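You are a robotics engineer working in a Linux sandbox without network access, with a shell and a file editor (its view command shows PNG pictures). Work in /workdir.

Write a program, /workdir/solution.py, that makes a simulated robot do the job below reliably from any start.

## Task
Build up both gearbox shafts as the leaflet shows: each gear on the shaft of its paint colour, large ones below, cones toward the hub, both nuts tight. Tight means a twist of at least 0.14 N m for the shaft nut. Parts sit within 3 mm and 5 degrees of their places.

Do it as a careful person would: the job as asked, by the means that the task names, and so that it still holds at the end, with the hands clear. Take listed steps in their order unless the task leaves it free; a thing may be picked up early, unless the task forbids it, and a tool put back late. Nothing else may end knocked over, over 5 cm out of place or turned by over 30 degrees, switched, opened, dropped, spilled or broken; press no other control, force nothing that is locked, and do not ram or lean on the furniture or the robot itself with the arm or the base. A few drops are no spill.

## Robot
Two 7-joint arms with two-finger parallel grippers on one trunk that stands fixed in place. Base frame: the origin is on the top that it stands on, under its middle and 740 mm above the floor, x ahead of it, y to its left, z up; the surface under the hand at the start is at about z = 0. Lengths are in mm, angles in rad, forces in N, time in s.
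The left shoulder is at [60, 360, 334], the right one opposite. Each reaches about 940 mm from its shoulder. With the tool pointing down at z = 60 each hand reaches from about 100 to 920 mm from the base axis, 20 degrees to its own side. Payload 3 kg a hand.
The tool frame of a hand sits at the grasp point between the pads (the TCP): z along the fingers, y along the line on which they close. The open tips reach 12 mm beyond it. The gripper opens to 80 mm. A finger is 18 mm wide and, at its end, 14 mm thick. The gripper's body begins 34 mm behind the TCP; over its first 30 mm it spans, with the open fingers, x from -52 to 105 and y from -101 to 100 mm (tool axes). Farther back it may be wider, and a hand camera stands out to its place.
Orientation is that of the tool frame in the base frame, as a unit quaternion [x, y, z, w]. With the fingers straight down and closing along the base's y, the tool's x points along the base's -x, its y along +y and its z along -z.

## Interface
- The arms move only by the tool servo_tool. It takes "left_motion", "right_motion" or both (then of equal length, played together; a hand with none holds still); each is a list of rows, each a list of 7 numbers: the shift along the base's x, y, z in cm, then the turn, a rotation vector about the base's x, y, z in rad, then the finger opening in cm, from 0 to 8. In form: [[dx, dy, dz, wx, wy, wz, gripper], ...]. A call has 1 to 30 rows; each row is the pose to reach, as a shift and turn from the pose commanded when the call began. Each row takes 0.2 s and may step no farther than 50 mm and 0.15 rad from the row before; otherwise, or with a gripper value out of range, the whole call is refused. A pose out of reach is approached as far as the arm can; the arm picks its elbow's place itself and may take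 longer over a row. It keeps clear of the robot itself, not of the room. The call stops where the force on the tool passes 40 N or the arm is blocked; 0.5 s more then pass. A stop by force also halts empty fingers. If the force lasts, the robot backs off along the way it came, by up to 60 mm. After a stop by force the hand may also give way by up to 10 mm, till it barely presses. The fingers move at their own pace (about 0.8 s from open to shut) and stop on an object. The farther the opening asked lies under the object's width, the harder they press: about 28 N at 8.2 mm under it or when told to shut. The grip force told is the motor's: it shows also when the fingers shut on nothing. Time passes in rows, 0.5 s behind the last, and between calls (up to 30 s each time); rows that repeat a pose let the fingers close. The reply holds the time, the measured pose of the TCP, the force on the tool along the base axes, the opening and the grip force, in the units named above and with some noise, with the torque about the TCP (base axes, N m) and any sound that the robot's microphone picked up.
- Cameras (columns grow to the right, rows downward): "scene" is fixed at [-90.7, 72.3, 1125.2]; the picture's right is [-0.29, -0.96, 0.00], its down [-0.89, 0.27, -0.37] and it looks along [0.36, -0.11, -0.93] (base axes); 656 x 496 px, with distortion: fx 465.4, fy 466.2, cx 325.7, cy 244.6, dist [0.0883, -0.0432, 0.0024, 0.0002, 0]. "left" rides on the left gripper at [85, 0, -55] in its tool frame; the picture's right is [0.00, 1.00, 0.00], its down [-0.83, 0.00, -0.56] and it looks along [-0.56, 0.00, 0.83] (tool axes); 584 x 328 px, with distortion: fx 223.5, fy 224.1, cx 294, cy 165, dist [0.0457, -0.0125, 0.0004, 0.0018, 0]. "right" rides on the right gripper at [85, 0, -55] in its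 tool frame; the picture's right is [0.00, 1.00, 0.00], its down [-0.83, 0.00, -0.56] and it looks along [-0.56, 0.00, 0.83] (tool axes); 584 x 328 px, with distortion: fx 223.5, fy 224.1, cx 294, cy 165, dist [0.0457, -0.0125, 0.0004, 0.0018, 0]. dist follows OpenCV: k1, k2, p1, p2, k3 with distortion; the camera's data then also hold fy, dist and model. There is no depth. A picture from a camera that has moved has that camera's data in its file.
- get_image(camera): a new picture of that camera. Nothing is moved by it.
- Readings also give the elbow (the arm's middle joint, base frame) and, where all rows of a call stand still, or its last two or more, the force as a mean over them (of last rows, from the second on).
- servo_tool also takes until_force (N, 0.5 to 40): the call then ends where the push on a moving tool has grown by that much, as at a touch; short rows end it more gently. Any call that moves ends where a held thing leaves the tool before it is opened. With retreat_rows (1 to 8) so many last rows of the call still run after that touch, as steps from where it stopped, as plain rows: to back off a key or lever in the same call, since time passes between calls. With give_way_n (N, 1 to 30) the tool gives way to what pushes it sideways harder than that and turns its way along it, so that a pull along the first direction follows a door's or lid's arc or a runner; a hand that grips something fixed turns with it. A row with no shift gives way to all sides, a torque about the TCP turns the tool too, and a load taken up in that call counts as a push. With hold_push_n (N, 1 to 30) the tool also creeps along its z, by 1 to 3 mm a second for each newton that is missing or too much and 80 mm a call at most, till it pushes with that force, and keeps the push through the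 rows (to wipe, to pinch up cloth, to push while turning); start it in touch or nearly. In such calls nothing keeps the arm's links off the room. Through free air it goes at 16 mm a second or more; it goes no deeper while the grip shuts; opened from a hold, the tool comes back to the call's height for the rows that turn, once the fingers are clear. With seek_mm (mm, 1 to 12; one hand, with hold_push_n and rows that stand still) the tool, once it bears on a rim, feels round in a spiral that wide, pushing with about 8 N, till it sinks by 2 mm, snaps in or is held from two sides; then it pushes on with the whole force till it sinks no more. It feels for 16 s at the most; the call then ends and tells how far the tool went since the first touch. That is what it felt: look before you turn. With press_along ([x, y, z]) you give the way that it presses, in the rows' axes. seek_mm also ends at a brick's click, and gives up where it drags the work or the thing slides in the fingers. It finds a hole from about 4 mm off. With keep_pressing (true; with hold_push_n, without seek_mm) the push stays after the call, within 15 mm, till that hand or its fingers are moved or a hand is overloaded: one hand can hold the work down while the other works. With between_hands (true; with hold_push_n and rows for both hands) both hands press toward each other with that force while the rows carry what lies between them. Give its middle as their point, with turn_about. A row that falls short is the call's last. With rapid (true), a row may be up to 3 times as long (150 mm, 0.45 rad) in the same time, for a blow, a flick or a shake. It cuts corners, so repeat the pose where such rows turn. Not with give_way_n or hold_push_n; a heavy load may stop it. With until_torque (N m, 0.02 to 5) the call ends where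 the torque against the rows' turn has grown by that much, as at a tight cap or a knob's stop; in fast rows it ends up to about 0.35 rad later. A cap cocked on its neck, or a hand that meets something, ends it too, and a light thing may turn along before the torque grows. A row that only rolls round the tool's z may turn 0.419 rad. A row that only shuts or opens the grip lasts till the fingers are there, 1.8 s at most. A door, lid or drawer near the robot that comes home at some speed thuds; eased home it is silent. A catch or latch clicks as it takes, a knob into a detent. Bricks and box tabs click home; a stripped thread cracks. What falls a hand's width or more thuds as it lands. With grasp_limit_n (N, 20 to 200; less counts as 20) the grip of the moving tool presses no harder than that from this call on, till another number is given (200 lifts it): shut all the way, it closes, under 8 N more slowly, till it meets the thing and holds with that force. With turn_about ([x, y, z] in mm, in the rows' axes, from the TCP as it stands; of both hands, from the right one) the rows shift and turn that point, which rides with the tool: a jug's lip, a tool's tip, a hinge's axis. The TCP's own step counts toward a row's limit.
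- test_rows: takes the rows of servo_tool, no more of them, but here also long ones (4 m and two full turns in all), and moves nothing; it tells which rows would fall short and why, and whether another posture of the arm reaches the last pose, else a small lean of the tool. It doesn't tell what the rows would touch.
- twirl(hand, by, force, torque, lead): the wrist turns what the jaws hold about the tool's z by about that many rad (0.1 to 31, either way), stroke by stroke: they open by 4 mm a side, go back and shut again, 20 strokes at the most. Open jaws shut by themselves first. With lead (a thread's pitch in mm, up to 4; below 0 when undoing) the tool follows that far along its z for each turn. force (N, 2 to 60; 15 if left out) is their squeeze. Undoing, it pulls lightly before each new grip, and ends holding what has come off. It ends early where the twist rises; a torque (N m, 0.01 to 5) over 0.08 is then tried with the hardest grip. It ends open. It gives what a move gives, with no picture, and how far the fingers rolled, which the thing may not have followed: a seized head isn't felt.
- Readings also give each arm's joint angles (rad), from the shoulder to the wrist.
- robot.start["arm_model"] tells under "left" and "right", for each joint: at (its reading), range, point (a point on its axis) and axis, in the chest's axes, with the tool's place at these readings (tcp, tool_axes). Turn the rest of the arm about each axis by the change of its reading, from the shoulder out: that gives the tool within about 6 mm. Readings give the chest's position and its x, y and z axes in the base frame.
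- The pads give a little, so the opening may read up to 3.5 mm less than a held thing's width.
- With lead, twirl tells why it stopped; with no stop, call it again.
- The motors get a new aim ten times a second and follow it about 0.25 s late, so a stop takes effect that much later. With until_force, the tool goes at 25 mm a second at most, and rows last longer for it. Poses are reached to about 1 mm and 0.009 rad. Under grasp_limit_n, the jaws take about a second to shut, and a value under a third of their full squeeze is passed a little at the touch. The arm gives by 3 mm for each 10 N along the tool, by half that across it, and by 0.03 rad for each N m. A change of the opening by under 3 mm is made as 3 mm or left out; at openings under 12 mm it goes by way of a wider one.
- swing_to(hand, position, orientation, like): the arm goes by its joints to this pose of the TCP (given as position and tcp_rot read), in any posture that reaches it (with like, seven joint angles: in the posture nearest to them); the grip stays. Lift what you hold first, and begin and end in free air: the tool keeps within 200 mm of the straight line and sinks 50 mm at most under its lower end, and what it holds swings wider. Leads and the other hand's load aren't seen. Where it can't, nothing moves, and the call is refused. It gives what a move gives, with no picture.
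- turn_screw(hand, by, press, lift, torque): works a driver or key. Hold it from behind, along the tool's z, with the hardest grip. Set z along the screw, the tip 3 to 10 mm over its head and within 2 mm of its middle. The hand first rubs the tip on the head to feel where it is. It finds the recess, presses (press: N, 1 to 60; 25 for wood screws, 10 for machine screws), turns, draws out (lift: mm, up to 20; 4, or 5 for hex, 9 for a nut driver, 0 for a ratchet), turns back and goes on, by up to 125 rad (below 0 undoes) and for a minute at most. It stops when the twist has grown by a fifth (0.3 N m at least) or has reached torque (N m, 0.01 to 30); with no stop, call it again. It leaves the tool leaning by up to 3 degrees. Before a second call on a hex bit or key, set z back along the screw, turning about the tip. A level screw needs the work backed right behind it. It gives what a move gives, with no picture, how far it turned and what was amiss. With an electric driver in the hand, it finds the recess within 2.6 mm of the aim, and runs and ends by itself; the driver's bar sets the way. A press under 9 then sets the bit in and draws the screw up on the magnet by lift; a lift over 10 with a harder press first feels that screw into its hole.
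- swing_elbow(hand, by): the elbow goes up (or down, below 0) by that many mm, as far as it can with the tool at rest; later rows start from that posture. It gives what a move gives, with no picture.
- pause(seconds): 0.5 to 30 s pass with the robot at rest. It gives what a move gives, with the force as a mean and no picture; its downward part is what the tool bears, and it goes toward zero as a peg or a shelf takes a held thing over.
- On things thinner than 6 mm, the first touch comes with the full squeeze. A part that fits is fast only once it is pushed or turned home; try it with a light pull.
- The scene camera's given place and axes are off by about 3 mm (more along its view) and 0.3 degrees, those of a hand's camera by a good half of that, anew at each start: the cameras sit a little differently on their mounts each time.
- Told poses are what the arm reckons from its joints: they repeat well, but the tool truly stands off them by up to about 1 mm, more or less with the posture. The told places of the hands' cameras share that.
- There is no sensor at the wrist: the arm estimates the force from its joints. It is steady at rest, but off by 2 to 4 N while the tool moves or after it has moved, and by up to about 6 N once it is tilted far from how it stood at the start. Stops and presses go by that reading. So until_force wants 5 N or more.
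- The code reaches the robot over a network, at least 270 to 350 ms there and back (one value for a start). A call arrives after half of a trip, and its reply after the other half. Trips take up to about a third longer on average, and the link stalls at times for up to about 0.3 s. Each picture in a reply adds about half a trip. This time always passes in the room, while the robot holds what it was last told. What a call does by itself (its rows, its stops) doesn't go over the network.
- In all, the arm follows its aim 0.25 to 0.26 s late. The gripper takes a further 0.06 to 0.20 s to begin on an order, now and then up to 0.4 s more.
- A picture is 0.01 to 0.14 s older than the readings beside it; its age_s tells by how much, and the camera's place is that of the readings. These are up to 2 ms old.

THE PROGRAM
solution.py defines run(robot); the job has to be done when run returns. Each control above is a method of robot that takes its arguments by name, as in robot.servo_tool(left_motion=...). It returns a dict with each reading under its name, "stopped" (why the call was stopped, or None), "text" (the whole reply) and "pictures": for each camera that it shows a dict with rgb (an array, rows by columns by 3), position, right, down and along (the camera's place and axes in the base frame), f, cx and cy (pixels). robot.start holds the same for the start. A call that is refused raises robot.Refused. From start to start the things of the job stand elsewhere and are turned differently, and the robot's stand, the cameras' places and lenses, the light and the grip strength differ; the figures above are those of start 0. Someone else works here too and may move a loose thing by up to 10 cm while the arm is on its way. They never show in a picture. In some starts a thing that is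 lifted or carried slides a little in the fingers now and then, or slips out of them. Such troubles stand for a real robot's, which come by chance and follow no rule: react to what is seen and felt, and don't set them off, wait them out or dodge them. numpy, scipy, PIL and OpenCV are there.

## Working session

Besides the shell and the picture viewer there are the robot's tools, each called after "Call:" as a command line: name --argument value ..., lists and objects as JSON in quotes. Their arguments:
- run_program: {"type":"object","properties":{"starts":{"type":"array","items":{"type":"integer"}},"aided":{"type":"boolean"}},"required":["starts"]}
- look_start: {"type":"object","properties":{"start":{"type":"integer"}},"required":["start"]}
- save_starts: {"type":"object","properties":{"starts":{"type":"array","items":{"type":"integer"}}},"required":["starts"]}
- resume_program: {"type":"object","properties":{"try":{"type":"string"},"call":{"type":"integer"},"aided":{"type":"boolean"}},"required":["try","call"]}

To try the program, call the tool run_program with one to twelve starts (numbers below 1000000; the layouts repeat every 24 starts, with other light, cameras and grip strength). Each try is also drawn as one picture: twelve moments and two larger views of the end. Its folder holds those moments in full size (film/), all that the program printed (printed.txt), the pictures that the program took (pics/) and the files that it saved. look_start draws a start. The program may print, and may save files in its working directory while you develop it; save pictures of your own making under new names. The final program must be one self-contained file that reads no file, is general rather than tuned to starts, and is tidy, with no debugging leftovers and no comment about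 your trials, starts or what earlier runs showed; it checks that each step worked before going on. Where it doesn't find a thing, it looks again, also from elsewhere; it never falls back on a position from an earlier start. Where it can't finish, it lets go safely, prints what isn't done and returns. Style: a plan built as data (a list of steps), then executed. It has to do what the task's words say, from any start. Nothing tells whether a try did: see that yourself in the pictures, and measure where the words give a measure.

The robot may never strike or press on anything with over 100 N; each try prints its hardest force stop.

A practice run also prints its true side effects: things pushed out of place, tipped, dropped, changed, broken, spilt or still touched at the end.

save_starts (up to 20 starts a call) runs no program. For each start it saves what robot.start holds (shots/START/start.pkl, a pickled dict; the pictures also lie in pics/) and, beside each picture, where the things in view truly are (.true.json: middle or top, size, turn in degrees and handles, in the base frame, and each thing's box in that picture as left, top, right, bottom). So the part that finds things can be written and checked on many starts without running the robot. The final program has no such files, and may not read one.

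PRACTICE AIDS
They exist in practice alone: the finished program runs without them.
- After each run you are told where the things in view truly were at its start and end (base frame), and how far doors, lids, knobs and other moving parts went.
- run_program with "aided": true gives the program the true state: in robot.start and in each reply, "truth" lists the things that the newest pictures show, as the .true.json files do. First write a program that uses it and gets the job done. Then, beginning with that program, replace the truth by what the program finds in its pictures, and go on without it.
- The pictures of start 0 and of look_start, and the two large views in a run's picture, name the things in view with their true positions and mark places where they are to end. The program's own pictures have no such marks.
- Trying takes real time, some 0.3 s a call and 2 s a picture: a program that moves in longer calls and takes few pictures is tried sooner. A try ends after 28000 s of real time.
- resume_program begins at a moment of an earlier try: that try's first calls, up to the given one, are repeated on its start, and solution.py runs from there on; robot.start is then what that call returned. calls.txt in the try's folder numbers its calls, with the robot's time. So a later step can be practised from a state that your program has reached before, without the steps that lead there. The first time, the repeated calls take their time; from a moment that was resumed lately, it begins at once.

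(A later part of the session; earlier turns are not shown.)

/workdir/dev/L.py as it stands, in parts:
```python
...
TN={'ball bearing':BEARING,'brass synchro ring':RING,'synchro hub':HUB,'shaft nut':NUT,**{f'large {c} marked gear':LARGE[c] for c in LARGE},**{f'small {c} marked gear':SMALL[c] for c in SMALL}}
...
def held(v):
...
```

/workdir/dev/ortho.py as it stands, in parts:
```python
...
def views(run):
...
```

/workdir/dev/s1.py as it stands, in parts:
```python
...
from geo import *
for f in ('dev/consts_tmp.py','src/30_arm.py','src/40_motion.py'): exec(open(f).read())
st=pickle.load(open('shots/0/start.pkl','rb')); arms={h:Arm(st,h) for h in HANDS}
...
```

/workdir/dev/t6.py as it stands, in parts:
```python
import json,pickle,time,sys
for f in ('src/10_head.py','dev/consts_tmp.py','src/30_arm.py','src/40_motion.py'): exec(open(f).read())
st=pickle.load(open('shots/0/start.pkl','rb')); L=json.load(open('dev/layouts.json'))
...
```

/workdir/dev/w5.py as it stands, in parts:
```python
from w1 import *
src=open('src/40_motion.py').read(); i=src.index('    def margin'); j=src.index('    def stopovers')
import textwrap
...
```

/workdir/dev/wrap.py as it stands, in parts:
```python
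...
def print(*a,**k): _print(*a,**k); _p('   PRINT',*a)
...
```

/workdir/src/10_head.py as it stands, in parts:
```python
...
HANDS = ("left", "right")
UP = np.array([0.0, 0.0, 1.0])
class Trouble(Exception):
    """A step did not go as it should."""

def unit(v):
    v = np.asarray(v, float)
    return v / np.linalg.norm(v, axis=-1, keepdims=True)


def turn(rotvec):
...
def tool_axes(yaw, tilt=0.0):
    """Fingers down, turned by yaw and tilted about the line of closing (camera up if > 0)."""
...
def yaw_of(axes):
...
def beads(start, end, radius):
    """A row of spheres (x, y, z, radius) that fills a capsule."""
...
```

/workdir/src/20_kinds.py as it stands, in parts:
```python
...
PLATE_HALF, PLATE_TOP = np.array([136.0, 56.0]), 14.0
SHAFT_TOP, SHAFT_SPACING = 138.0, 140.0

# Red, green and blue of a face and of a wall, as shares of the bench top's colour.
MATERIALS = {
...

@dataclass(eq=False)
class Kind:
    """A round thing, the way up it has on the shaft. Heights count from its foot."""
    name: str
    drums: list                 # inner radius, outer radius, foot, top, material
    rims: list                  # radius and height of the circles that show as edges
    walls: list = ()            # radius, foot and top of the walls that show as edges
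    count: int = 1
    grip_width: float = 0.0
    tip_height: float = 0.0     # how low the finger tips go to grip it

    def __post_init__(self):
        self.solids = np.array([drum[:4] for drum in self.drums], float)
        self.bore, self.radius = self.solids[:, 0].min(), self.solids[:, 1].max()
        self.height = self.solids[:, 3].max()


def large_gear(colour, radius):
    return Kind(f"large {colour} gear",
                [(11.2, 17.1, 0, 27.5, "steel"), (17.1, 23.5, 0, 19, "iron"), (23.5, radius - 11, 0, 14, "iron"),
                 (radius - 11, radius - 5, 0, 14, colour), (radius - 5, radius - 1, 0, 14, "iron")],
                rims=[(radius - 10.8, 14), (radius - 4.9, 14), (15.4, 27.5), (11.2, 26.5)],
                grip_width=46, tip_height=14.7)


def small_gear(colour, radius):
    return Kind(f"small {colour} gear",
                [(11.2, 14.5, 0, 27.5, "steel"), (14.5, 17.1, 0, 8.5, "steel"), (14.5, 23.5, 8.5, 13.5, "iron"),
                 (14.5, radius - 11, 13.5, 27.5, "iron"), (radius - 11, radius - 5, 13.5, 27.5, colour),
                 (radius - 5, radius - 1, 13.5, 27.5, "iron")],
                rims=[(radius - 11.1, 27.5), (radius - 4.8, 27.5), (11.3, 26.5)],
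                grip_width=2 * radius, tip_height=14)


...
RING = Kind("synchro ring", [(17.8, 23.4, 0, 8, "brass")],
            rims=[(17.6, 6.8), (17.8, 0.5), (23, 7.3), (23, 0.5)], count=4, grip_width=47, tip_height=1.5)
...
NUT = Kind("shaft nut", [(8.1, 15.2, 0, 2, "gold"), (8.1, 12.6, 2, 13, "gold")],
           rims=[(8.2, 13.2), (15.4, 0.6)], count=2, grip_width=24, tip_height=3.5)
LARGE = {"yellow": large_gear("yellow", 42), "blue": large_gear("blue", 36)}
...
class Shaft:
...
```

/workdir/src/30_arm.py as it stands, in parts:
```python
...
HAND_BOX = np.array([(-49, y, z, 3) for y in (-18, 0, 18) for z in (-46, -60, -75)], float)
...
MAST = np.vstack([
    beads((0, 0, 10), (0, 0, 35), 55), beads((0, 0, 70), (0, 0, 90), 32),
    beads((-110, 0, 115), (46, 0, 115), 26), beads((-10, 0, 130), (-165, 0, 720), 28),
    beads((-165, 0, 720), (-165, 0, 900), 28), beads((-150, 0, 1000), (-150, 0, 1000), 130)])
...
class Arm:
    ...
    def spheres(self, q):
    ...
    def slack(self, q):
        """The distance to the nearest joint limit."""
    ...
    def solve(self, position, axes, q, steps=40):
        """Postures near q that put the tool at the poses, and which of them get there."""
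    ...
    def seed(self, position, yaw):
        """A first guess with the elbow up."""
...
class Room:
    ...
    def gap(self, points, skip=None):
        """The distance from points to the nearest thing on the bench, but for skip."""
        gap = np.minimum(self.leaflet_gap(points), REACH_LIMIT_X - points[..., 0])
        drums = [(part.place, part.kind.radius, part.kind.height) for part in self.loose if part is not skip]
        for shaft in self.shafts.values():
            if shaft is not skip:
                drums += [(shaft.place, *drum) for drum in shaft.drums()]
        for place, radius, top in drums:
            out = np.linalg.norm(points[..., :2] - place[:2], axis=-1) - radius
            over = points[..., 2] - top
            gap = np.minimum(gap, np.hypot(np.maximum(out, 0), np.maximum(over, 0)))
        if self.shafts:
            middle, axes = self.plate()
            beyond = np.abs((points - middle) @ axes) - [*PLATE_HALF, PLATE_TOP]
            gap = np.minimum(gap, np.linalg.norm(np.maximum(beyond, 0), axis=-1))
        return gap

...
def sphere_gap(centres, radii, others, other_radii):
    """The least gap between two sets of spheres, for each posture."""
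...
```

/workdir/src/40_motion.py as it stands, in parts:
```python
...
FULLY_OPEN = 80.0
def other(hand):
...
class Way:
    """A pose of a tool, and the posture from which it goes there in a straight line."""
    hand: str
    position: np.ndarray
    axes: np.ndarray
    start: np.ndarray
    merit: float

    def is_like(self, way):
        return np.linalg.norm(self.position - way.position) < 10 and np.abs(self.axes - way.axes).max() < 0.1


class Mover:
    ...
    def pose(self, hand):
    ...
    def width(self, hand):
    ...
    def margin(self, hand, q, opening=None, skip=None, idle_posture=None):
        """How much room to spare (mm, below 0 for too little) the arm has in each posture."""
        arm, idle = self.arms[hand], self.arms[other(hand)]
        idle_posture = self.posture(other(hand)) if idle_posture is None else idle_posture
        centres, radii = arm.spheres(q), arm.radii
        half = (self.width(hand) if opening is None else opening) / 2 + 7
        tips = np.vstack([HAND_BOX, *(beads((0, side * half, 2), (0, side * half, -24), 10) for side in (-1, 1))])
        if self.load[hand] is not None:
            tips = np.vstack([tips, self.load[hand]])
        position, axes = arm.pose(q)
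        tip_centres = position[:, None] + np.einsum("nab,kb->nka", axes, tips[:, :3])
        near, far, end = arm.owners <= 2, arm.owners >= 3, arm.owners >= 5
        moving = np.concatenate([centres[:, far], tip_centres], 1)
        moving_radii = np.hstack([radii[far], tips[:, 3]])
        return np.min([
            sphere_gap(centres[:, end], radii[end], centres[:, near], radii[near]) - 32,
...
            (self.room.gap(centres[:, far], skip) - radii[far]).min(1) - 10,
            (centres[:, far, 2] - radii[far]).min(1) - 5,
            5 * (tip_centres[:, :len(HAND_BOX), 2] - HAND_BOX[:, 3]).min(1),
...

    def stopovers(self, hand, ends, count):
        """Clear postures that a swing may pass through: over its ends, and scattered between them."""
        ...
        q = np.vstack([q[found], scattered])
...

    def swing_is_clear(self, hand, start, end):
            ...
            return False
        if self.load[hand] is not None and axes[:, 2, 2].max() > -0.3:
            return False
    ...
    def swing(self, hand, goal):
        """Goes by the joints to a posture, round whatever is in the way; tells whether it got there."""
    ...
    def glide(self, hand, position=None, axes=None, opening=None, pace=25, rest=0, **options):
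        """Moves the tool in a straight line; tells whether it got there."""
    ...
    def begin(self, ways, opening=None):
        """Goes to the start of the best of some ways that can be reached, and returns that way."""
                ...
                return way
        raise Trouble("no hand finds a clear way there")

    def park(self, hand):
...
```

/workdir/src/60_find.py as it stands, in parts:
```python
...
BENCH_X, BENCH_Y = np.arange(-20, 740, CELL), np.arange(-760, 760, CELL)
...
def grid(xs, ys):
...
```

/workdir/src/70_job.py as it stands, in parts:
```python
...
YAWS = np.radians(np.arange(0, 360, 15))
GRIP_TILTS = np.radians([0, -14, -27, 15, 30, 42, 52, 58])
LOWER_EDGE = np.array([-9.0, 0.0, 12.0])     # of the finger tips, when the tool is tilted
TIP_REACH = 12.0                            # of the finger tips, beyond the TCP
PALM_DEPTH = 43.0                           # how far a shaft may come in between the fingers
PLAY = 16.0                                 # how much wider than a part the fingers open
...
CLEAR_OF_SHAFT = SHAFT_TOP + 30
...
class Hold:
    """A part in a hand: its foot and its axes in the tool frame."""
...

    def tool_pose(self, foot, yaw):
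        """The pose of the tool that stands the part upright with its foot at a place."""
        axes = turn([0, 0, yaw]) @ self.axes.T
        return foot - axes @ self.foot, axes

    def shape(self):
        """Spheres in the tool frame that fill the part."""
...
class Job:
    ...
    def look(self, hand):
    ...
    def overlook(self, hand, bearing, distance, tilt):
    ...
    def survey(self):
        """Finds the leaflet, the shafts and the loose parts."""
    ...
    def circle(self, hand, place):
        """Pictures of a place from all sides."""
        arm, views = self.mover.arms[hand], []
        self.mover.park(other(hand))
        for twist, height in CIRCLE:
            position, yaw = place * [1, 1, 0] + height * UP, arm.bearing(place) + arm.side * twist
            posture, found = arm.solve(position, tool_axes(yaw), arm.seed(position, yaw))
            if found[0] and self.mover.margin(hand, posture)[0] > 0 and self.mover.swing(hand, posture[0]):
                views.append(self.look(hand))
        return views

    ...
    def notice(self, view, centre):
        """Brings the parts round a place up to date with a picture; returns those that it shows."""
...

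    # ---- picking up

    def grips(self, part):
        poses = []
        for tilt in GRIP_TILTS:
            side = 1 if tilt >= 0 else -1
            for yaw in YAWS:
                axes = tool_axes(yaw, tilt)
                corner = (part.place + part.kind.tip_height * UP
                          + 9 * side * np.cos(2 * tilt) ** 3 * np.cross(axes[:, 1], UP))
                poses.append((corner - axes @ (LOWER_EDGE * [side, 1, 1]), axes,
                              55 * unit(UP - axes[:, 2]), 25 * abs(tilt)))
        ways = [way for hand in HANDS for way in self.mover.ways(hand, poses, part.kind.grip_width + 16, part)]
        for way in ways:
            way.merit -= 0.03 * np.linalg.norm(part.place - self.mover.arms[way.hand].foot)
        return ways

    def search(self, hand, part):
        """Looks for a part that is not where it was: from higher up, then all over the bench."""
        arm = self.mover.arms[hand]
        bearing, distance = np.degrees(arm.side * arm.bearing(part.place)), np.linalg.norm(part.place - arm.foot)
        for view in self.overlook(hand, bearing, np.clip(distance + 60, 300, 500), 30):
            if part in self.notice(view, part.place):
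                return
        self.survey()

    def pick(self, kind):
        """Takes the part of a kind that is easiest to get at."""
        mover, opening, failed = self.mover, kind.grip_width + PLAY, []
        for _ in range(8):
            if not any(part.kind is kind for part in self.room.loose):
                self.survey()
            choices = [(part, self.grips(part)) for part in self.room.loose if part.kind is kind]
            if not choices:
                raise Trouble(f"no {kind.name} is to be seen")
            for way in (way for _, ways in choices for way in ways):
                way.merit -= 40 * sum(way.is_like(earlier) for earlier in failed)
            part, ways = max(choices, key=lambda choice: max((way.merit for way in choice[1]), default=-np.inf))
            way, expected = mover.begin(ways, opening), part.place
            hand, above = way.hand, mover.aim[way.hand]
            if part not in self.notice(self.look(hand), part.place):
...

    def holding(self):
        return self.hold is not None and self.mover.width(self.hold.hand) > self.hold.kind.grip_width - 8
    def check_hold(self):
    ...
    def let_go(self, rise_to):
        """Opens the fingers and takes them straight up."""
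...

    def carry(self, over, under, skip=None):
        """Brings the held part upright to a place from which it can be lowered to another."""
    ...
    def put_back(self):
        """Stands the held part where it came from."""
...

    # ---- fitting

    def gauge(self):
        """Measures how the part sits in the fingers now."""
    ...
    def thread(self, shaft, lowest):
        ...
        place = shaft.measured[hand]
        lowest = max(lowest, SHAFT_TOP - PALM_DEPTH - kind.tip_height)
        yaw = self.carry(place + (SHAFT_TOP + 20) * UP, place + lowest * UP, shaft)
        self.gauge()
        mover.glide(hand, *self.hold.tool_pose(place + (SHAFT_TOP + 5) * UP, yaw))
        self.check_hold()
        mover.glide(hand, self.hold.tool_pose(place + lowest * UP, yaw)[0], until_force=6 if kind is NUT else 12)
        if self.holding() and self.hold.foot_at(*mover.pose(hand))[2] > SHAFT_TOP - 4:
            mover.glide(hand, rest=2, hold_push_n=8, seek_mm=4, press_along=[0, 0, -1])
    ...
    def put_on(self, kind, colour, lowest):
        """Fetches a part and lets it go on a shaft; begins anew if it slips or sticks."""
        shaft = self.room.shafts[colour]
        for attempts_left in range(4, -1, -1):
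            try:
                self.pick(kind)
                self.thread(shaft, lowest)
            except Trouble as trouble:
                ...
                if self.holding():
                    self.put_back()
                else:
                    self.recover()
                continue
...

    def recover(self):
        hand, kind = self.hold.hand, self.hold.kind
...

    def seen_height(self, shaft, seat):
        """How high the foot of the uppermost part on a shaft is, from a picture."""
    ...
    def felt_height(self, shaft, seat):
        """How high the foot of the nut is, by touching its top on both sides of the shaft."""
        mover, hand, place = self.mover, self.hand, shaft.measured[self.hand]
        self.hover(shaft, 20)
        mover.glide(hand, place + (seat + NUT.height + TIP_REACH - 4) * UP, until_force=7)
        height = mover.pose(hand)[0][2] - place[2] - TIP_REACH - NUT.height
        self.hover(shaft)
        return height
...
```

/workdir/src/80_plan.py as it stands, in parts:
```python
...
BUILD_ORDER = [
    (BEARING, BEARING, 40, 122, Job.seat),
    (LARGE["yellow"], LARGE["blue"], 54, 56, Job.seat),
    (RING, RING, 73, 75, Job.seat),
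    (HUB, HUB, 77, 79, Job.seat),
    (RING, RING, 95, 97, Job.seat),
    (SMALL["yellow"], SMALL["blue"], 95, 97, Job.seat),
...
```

View /workdir/dev/o.png

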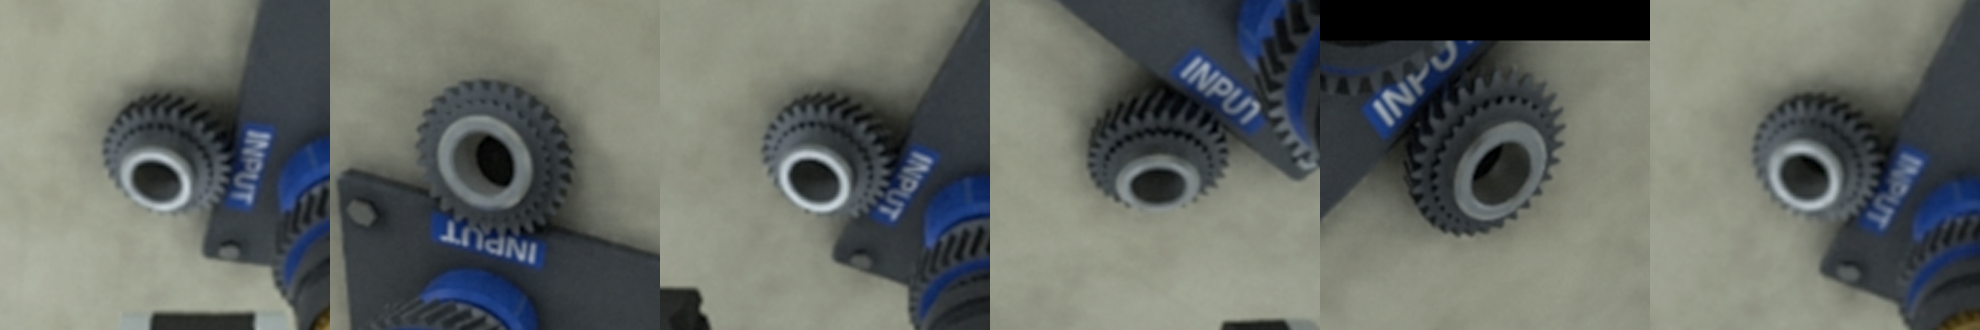

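```bash
cd /workdir && cp -r src dev/src_w5 && python - <<'EOF'
p='src/20_kinds.py'; s=open(p).read()
s=s.replace('''    tip_height: float = 0.0     # how low the finger tips go to grip it

''','''    tip_height: float = 0.0     # how low the finger tips go to grip it
    upside_down: tuple = None   # those two for the thing on its head, unless both its ends are alike
    side_tilt: float = np.pi / 2

''')
s=s.replace('''        self.height = self.solids[:, 3].max()
''','''        self.height = self.solids[:, 3].max()

    def inverted(self):
        if self.upside_down is None:
            return self
        drums = [(inner, outer, self.height - top, self.height - foot, material)
                 for inner, outer, foot, top, material in self.drums]
        return Kind(self.name, drums, [], grip_width=self.upside_down[0], tip_height=self.upside_down[1])

    def depth(self, up):
        """How far below its foot the thing reaches, for a direction given in its own axes."""
        return (self.solids[:, 1:2] * np.hypot(*up[:2]) - self.solids[:, 2:] * up[2]).max()
''')
s=s.replace("grip_width=46, tip_height=14.7)","grip_width=46, tip_height=14.7, upside_down=(2 * radius, 14))")
s=s.replace("grip_width=2 * radius, tip_height=14)","grip_width=2 * radius, tip_height=14, upside_down=(2 * radius, 2))")
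s=s.replace("count=2, grip_width=24, tip_height=3.5)","count=2, grip_width=24, tip_height=3.5,\n           upside_down=(30, 5), side_tilt=1.8)")
old=s[s.index("@dataclass(eq=False)\nclass Part"):s.index("@dataclass(eq=False)\nclass Shaft")]
new='''@dataclass(eq=False)
class Part:
    """A loose part: the place of its foot and its axes. One that has fallen may lie in any way."""
    kind: Kind
    place: np.ndarray
    axes: np.ndarray = field(default_factory=lambda: np.eye(3))
    fallen: bool = False

    def middle(self):
        return self.place + self.kind.height / 2 * self.axes[:, 2]

    def drum(self):
        """An upright drum round the part: place, radius and top."""
        lean = np.hypot(*self.axes[2, :2])
        return (self.middle(), np.hypot(self.kind.radius, self.kind.height / 2 * lean),
                self.place[2] + self.kind.depth(-self.axes[2]))

    def inverted(self):
        """The same part, with its head taken for its foot."""
        return Part(self.kind.inverted(), self.place + self.kind.height * self.axes[:, 2], self.axes * [1, -1, -1])

    def grip(self, yaw, tilt):
        """The pose of a tool that grips the part, turned and tilted so in the part's axes."""
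        axes, side = tool_axes(yaw, tilt), 1 if tilt >= 0 else -1
        edge = self.kind.tip_height * UP + 9 * side * max(np.cos(2 * tilt), -0.5) ** 3 * np.cross(axes[:, 1], UP)
        return self.place + self.axes @ (edge - axes @ (LOWER_EDGE * [side, 1, 1])), self.axes @ axes


'''
s=s.replace(old,new)
s=s.replace('''SHAFT_TOP, SHAFT_SPACING = 138.0, 140.0
''','''SHAFT_TOP, SHAFT_SPACING = 138.0, 140.0
LOWER_EDGE = np.array([-9.0, 0.0, 12.0])        # of the finger tips when the tool is tilted, in the tool frame
''')
open(p,'w').write(s)

p='src/30_arm.py'; s=open(p).read()
s=s.replace("drums = [(part.place, part.kind.radius, part.kind.height) for part","drums = [part.drum() for part")
open(p,'w').write(s)

p='src/40_motion.py'; s=open(p).read()
old=s[s.index("        tips = np.vstack([HAND_BOX"):s.index("    def stopovers")]
new='''        tips = np.vstack([beads((0, side * half, 2), (0, side * half, -24), 10) for side in (-1, 1)])
        if self.load[hand] is not None:
            tips = np.vstack([tips, self.load[hand]])
        corners = np.array([(x, side * (half + y), 12) for x in (-9, 9) for y in (-7, 5) for side in (-1, 1)])
        position, axes = arm.pose(q)
        tip_centres, box, corners = (position[:, None] + np.einsum("nab,kb->nka", axes, points[:, :3])
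                                     for points in (tips, HAND_BOX, corners))
        near, far, end = arm.owners <= 2, arm.owners >= 3, arm.owners >= 5
        moving = np.concatenate([centres[:, far], tip_centres, box], 1)
        moving_radii = np.hstack([radii[far], tips[:, 3], HAND_BOX[:, 3]])
        return np.min([
            sphere_gap(centres[:, end], radii[end], centres[:, near], radii[near]) - 32,
            sphere_gap(moving, moving_radii, idle.spheres(idle_posture), idle.radii) - 36,
            sphere_gap(moving, moving_radii, MAST[None, :, :3], MAST[:, 3]) - 3,
            (self.room.gap(centres[:, far], skip) - radii[far]).min(1) - 10,
            (centres[:, far, 2] - radii[far]).min(1) - 5,
            2 * (self.room.gap(tip_centres, skip) - tips[:, 3]).min(1) - 6,
            2 * (self.room.gap(box) - HAND_BOX[:, 3]).min(1) - 6,
            5 * (box[..., 2] - HAND_BOX[:, 3]).min(1),
            30 * (np.minimum(corners[..., 2], self.room.gap(corners, skip)).min(1) - 0.5),
            300 * (arm.slack(q) - 0.03)], 0)

'''
s=s.replace(old,new)
s=s.replace('''    merit: float

''','''    merit: float
    part: Part = None

''')
s=s.replace('''        return q[(self.margin(hand, q) > 15) & (arm.pose(q)[1][:, 2, 2] < -0.4)]''','''        return q[(self.margin(hand, q) > 15) & (arm.pose(q)[1][:, 2, 2] < max(-0.6, arm.pose(ends)[1][:, 2, 2].max() + 0.1))]''')
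s=s.replace("axes[:, 2, 2].max() > -0.3:","axes[:, 2, 2].max() > max(-0.6, axes[[0, -1], 2, 2].max() + 0.2):")
open(p,'w').write(s)

p='src/70_job.py'; s=open(p).read()
s=s.replace("LOWER_EDGE = np.array([-9.0, 0.0, 12.0])     # of the finger tips, when the tool is tilted\n","")
s=s.replace("[0, -14, -27, 15, 30, 42, 52, 58])","[0, -14, -27, 15, 30, 42, 52, 58, 66, 74, 82])\nTURNING_TILTS = np.radians([-27, 46, 52, 58])")
s=s.replace('''    axes: np.ndarray
    origin: np.ndarray
''','''    axes: np.ndarray
''')
s=s.replace('''    def tool_pose(self, foot, yaw):
        """The pose of the tool that stands the part upright with its foot at a place."""
        axes = turn([0, 0, yaw]) @ self.axes.T
''','''    def tool_pose(self, foot, frame):
        """The pose of the tool that gives the part these axes, with its foot at a place."""
        axes = frame @ self.axes.T
''')
s=s.replace('''            position, yaw = place * [1, 1, 0] + height * UP, arm.bearing(place) + arm.side * twist
            posture, found = arm.solve(position, tool_axes(yaw), arm.seed(position, yaw))
            if found[0] and self.mover.margin(hand, posture)[0] > 0 and self.mover.swing(hand, posture[0]):
                views.append(self.look(hand))
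''','''            yaw, poses = arm.bearing(place) + arm.side * twist, []
            for lean in (0, 0.25, 0.5):
                axes = turn(lean * np.cross(UP, unit((place - arm.foot) * [1, 1, 0]))) @ tool_axes(yaw)
                poses.append((place * [1, 1, 0] - height * axes[:, 2] + 30 * lean * UP, axes, 0 * UP, 200 * lean))
            with suppress(NoWay):
                self.mover.begin(self.mover.ways(hand, poses, None, None))
                views.append(self.look(hand))
''')
s=s.replace('''        arm, views = self.mover.arms[hand], []
        self.mover.park(other(hand))
        for twist''','''        arm, views = self.mover.arms[hand], []
        for twist''')
i=s.index("    # ---- picking up"); j=s.index("    def holding(self)")
s=s[:i]+'''    # ---- picking up

    def threading_merits(self, kind, shaft, lowest):
        """How well each hand can put a part on a shaft with each tilt; those that cannot are left out."""
        part, merits = Part(kind, shaft.place + lowest * UP), {hand: {} for hand in HANDS}
        for hand in HANDS:
            for tilt in GRIP_TILTS:
                poses = [(*part.grip(yaw, tilt), (SHAFT_TOP + 20 - lowest) * UP, 0) for yaw in YAWS]
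                ways = self.mover.ways(hand, poses, kind.grip_width + PLAY, shaft)
                if ways:
                    merits[hand][tilt] = max(way.merit for way in ways) / 2 - 25 * abs(tilt)
        return merits

    def grips(self, part, merits, ends=None):
        """The clear ways to grip a part by one of its ends, with the hands and tilts that have a merit."""
        ways = []
        for end in ends or [part] + [part.inverted()] * (part.fallen and part.kind.upside_down is None):
            for hand in HANDS:
                far = 0.03 * np.linalg.norm(part.place - self.mover.arms[hand].foot)
                poses = [(*end.grip(yaw, tilt), far - merit) for tilt, merit in merits[hand].items() for yaw in YAWS]
                poses = [(position, axes, 55 * unit(UP - axes[:, 2]), demerit + 40 * abs(axes[2, 1]))
                         for position, axes, demerit in poses if axes[2, 2] < -0.2 and abs(axes[2, 1]) < 0.55]
                if poses and end.kind.grip_width < FULLY_OPEN - 5:
                    opening = min(end.kind.grip_width + PLAY, FULLY_OPEN)
                    ways += [replace(way, part=part, end=end) for way in self.mover.ways(hand, poses, opening, part)]
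        return ways

    def search(self, hand, part):
        """Looks for a part that is not where it was: from higher up, then all over the bench."""
        arm = self.mover.arms[hand]
        bearing, distance = np.degrees(arm.side * arm.bearing(part.place)), np.linalg.norm(part.place - arm.foot)
        for view in self.overlook(hand, bearing, np.clip(distance + 60, 300, 500), 30):
            if part in self.notice(view, part.place):
                return
        self.survey()

    def grasp(self, ways, failed):
        """Tries the best of some ways to grip and lift a part; tells whether it is held."""
        mover = self.mover
        ways = [replace(way, merit=way.merit - 40 * sum(map(way.is_like, failed))) for way in ways]
        opening = min(max(way.end.kind.grip_width for way in ways) + PLAY, FULLY_OPEN)
        way = mover.begin(ways, opening)
        hand, part, above, expected = way.hand, way.part, mover.aim[way.hand], way.part.place
        if not part.fallen and part not in self.notice(self.look(hand), part.place):
            self.search(hand, part)
            return False
        shift = part.place - expected
        if np.linalg.norm(shift) > 8:
            return False
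        failed.append(way)
        posture, found = mover.arms[hand].solve(way.position + shift, way.axes, mover.posture(hand))
        if not found[0] or mover.margin(hand, posture, opening, part)[0] < -4:
            return False
        if mover.glide(hand, way.position + shift, way.axes, until_force=12):
            mover.glide(hand, opening=0)
            if abs(mover.width(hand) - way.end.kind.grip_width) < 4:
                self.take(hand, part, way.end)
                if not any(mover.glide(hand, *above) or not self.holding() for _ in range(3)):
                    raise Trouble(f"the {part.kind.name} cannot be lifted")
                self.check_hold()
                return True
            mover.glide(hand, opening=opening)
        mover.glide(hand, *above)
        if part.fallen:
            self.room.loose.remove(part)
            self.find_fallen(hand, part.kind, part.middle())
        return False

    def pick(self, kind, merits):
        """Takes the part of a kind that is easiest to get at; lays it otherwise first if no grip will do."""
        failed = []
        for _ in range(10):
            if not any(part.kind is kind for part in self.room.loose):
                self.survey()
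            parts = [part for part in self.room.loose if part.kind is kind]
            if not parts:
                raise Trouble(f"no {kind.name} is to be seen")
            ways = [way for part in parts for way in self.grips(part, merits)]
            if ways:
                if self.grasp(ways, failed):
                    return
            elif self.grasp(self.any_grips(parts[0]), failed):
                self.set_down(kind)
        raise Trouble(f"the {kind.name} could not be gripped")

    def any_grips(self, part):
        ways = (self.grips(part, {hand: dict.fromkeys(GRIP_TILTS[:7], 0) for hand in HANDS})
                or self.grips(part, {hand: dict.fromkeys(TURNING_TILTS, 0) for hand in HANDS}, [part.inverted()]))
        if not ways:
            raise Trouble(f"no hand can get at the {part.kind.name}")
        return ways

    def take(self, hand, part, end):
        """Notes how a part sits in the fingers, which have squared it between them."""
        position, axes = self.mover.pose(hand)
        up = unit(end.axes[:, 2] @ axes * [1, 0, 1])
        foot = (end.middle() - position) @ axes * [1, 0, 1] - end.kind.height / 2 * up
        self.hold = Hold(hand, end.kind, foot, np.column_stack([np.cross([0, 1, 0], up), [0, 1, 0], up]))
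        self.room.loose.remove(part)
        self.mover.load[hand] = self.hold.shape()

'''+s[j:]
i=s.index("    def carry(self"); j=s.index("    # ---- fitting")
s=s[:i]+'''    def carrying_ways(self, foot, rise, skip=None, tilt=0.0):
        """The ways to lower the held part, tilted so, until its foot or the foot's plumb line is at a place."""
        hold = self.hold
        bearing, poses = self.mover.arms[hold.hand].bearing(foot), []
        for twist in YAWS - np.pi:
            frame = turn([0, 0, bearing + twist]) @ turn([0, tilt, 0])
            poses.append((*hold.tool_pose(foot, frame), rise * UP, 8 * abs(twist)))
        return self.mover.ways(hold.hand, poses, None, skip)

    def free_place(self, hand):
        """A place near a hand where the bench is bare all round."""
        inner = cv2.erode(self.bench.astype(np.uint8), np.ones((61, 61)), borderValue=0) > 0
        cells = grid(BENCH_X, BENCH_Y)[::8, ::8][inner[::8, ::8]]
        reach = np.linalg.norm(cells - self.mover.arms[hand].foot, axis=1)
        away = np.linalg.norm(cells - self.mover.pose(hand)[0], axis=1)
        return cells[(np.minimum(self.room.gap(cells), 150) - 0.5 * np.abs(reach - 460) - 0.1 * away).argmax()]

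    def set_down(self, kind):
        """Puts the held part on the bench: upright if the hand can, else on its side."""
        mover, hold, place = self.mover, self.hold, self.free_place(self.hold.hand)
        side = kind.side_tilt if hold.kind is kind else np.pi - kind.side_tilt
        for tilts, above in [([0], 1)] * (hold.kind is kind) + [([side, -side], above) for above in (1, 5, 10)]:
            feet = [place + (hold.kind.depth(turn([0, tilt, 0])[2]) + above) * UP for tilt in tilts]
            ways = [way for foot, tilt in zip(feet, tilts) for way in self.carrying_ways(foot, 50, None, tilt)]
            if ways:
                break
        way = mover.begin(ways)
        self.check_hold()
        mover.glide(hold.hand, way.position + 8 * UP, way.axes)
        mover.glide(hold.hand, way.position - UP * (above == 1), pace=2, until_force=8)
        self.let_go(way.position[2] + 60)
        if tilts == [0]:
            self.room.loose.append(Part(kind, place))
        else:
            self.find_fallen(hold.hand, kind, place)

'''+s[j:]
s=s.replace('''        lowest = max(lowest, SHAFT_TOP - PALM_DEPTH - kind.tip_height)
        yaw = self.carry(place + (SHAFT_TOP + 20) * UP, place + lowest * UP, shaft)
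        self.gauge()
        mover.glide(hand, *self.hold.tool_pose(place + (SHAFT_TOP + 5) * UP, yaw))
        self.check_hold()
        mover.glide(hand, self.hold.tool_pose(place + lowest * UP, yaw)[0], until_force=6 if kind is NUT else 12)
''','''        frame = mover.begin(self.carrying_ways(place + lowest * UP, SHAFT_TOP + 20 - lowest, shaft)).axes @ self.hold.axes
        self.gauge()
        mover.glide(hand, *self.hold.tool_pose(place + (SHAFT_TOP + 5) * UP, frame))
        self.check_hold()
        mover.glide(hand, self.hold.tool_pose(place + lowest * UP, frame)[0], pace=2.5,
                    until_force=6 if kind is NUT else 12)
''')
s=s.replace('''        shaft = self.room.shafts[colour]
        for attempts_left in range(4, -1, -1):
            try:
                self.pick(kind)
''','''        shaft, lowest = self.room.shafts[colour], max(lowest, SHAFT_TOP - PALM_DEPTH - kind.tip_height)
        merits = self.threading_merits(kind, shaft, lowest)
        for attempts_left in range(4, -1, -1):
            try:
                self.pick(kind, merits)
''')
s=s.replace("self.put_back()\n                else:\n                    self.recover()","self.set_down(kind)\n                else:\n                    self.recover(kind)")
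s=s.replace("                self.put_back()\n","                self.set_down(self.hold.kind)\n")
i=s.index("    def recover(self"); j=s.index("    def seen_height")
s=s[:i]+'''    def recover(self, kind):
        hand = self.hold.hand
        self.let_go(120)
        self.find_fallen(hand, kind, self.mover.pose(hand)[0])

    def find_fallen(self, hand, kind, near):
        self.circle(hand, near)

    def hover(self, shaft, opening=None):
        """Brings a hand over a shaft with the fingers straight down: the one in use, if it reaches."""
        mover, ways = self.mover, []
        position, axes = mover.pose(self.hand)
        if np.linalg.norm((position - shaft.place)[:2]) < 8 and axes[2, 2] < -0.995:
            axes = tool_axes(yaw_of(axes))
        else:
            for hand in HANDS:
                bearing = mover.arms[hand].bearing(shaft.place)
                poses = [(shaft.measured[hand] + CLEAR_OF_SHAFT * UP, tool_axes(bearing + twist), 0 * UP,
                          8 * abs(twist) + 25 * (hand != self.hand)) for twist in YAWS - np.pi]
                ways += mover.ways(hand, poses, None, shaft)
            way = mover.begin(ways)
            self.hand, axes = way.hand, way.axes
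        mover.glide(self.hand, shaft.measured[self.hand] + CLEAR_OF_SHAFT * UP, axes, opening)

'''+s[j:]
s=s.replace('''        mover, hand, place = self.mover, self.hand, shaft.measured[self.hand]
        self.hover(shaft, 20)
        mover.glide(hand, place + (seat + NUT.height + TIP_REACH - 4) * UP, until_force=7)
''','''        self.hover(shaft, 20)
        mover, hand, place = self.mover, self.hand, shaft.measured[self.hand]
        mover.glide(hand, place + (seat + NUT.height + TIP_REACH - 4) * UP, pace=2, until_force=7)
''')
open(p,'w').write(s)
p='src/40_motion.py'; s=open(p).read()
s=s.replace("    part: Part = None\n","    part: Part = None       # the part to grip, and the same with that end up which the hand comes from\n    end: Part = None\n")
s=s.replace('raise Trouble("no hand finds a clear way there")','raise NoWay("no hand finds a clear way there")')
open(p,'w').write(s)
p='src/10_head.py'; s=open(p).read()
s=s.replace('''

def unit(v)''','''

class NoWay(Trouble):
    """No arm can get to a pose."""


def unit(v)''')
open(p,'w').write(s)
p='src/80_plan.py'; s=open(p).read()
s=s.replace("(RING, RING, 95, 97,","(RING, RING, 95, 100,")
open(p,'w').write(s)
EOF
cat > dev/w1.py <<'EOF'
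from L import *
st=pickle.load(open('/workdir/shots/0/start.pkl','rb')); L=json.load(open('/workdir/dev/layouts.json')); R=json.load(open('/workdir/dev/rooms.json')); R['22']['plate']=[305,-130]
def room(s):
    job=Job(NS(start=st)); x,y=R[s]['plate']; x=360 if x>330 else 310
    job.room.shafts={'yellow':Shaft('yellow',np.array([x,y+70.,0])),'blue':Shaft('blue',np.array([x,y-70.,0]))}
    job.room.leaflet=np.array(R[s]['leaflet'])
    for t in L[s]:
        if t['name'] in TN: job.room.loose.append(Part(TN[t['name']],np.array([*t['centre'][:2],0.])))
    return job
if __name__=='__main__':
  import collections; C=collections.Counter(); t0=time.process_time()
  for s in list(L)[int(sys.argv[1])::int(sys.argv[2])]:
    job=room(s)
    for *kinds,seat,low,_ in BUILD_ORDER:
      for kind,sh in zip(kinds,job.room.shafts.values()):
        M=job.threading_merits(kind,sh,max(low,SHAFT_TOP-PALM_DEPTH-kind.tip_height))
        W=[w for p in job.room.loose if p.kind is kind for w in job.grips(p,M)]; w=max(W,key=lambda w:w.merit,default=None)
        tilt=w and round(np.degrees(np.arccos(min(1,-w.axes[2,2])))); C[tilt]+=1
        if len(W)<10: print(s,kind.name,w and w.part.place[:2],len(W),*([w.hand,round(w.merit),tilt] if w else [[p.place for p in job.room.loose if p.kind is kind],{h:np.degrees(list(M[h])).round() for h in M}]))
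        job.room.loose.remove(w.part if w else [p for p in job.room.loose if p.kind is kind][0]); sh.stack.append((kind,seat))
  print(C,time.process_time()-t0)
EOF
export OMP_NUM_THREADS=1; (python dev/w1.py 0 2 > /tmp/a.txt 2>&1 & python dev/w1.py 1 2 > /tmp/b.txt 2>&1; wait); cut -c1-250 /tmp/a.txt /tmp/b.txt
```

```text
0 synchro ring [ 142. -260.] 9 right 11 52
2 large blue gear [ 189. -353.] 9 right 4 52
4 synchro ring [228.  84.] 7 right 18 14
8 synchro ring [95.  0.] 6 left 5 27
10 bearing None 0 [] {'left': array([  0., -14., -27.,  15.,  30.,  42.,  52.,  58.,  66.,  74.,  82.]), 'right': array([  0., -14., -27.,  15.,  30.,  42.,  52.,  58.,  66.,  74.,  82.])}
Traceback (most recent call last):
  File "/workdir/dev/w1.py", line 20, in <module>
    job.room.loose.remove(w.part if w else [p for p in job.room.loose if p.kind is kind][0]); sh.stack.append((kind,seat))
                                           ~~~~~~~~~~~~~~~~~~~~~~~~~~~~~~~~~~~~~~~~~~~~~^^^
IndexError: list index out of range
1 shaft nut None 0 [] {'left': array([  0., -14., -27.,  15.,  30.,  42.,  52.,  58.,  66.,  74.]), 'right': array([  0., -14., -27.,  15.,  30.,  42.,  52.,  58.,  66.,  74.,  82.])}
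Traceback (most recent call last):
  File "/workdir/dev/w1.py", line 20, in <module>
    job.room.loose.remove(w.part if w else [p for p in job.room.loose if p.kind is kind][0]); sh.stack.append((kind,seat))
                                           ~~~~~~~~~~~~~~~~~~~~~~~~~~~~~~~~~~~~~~~~~~~~~^^^
IndexError: list index out of range
```

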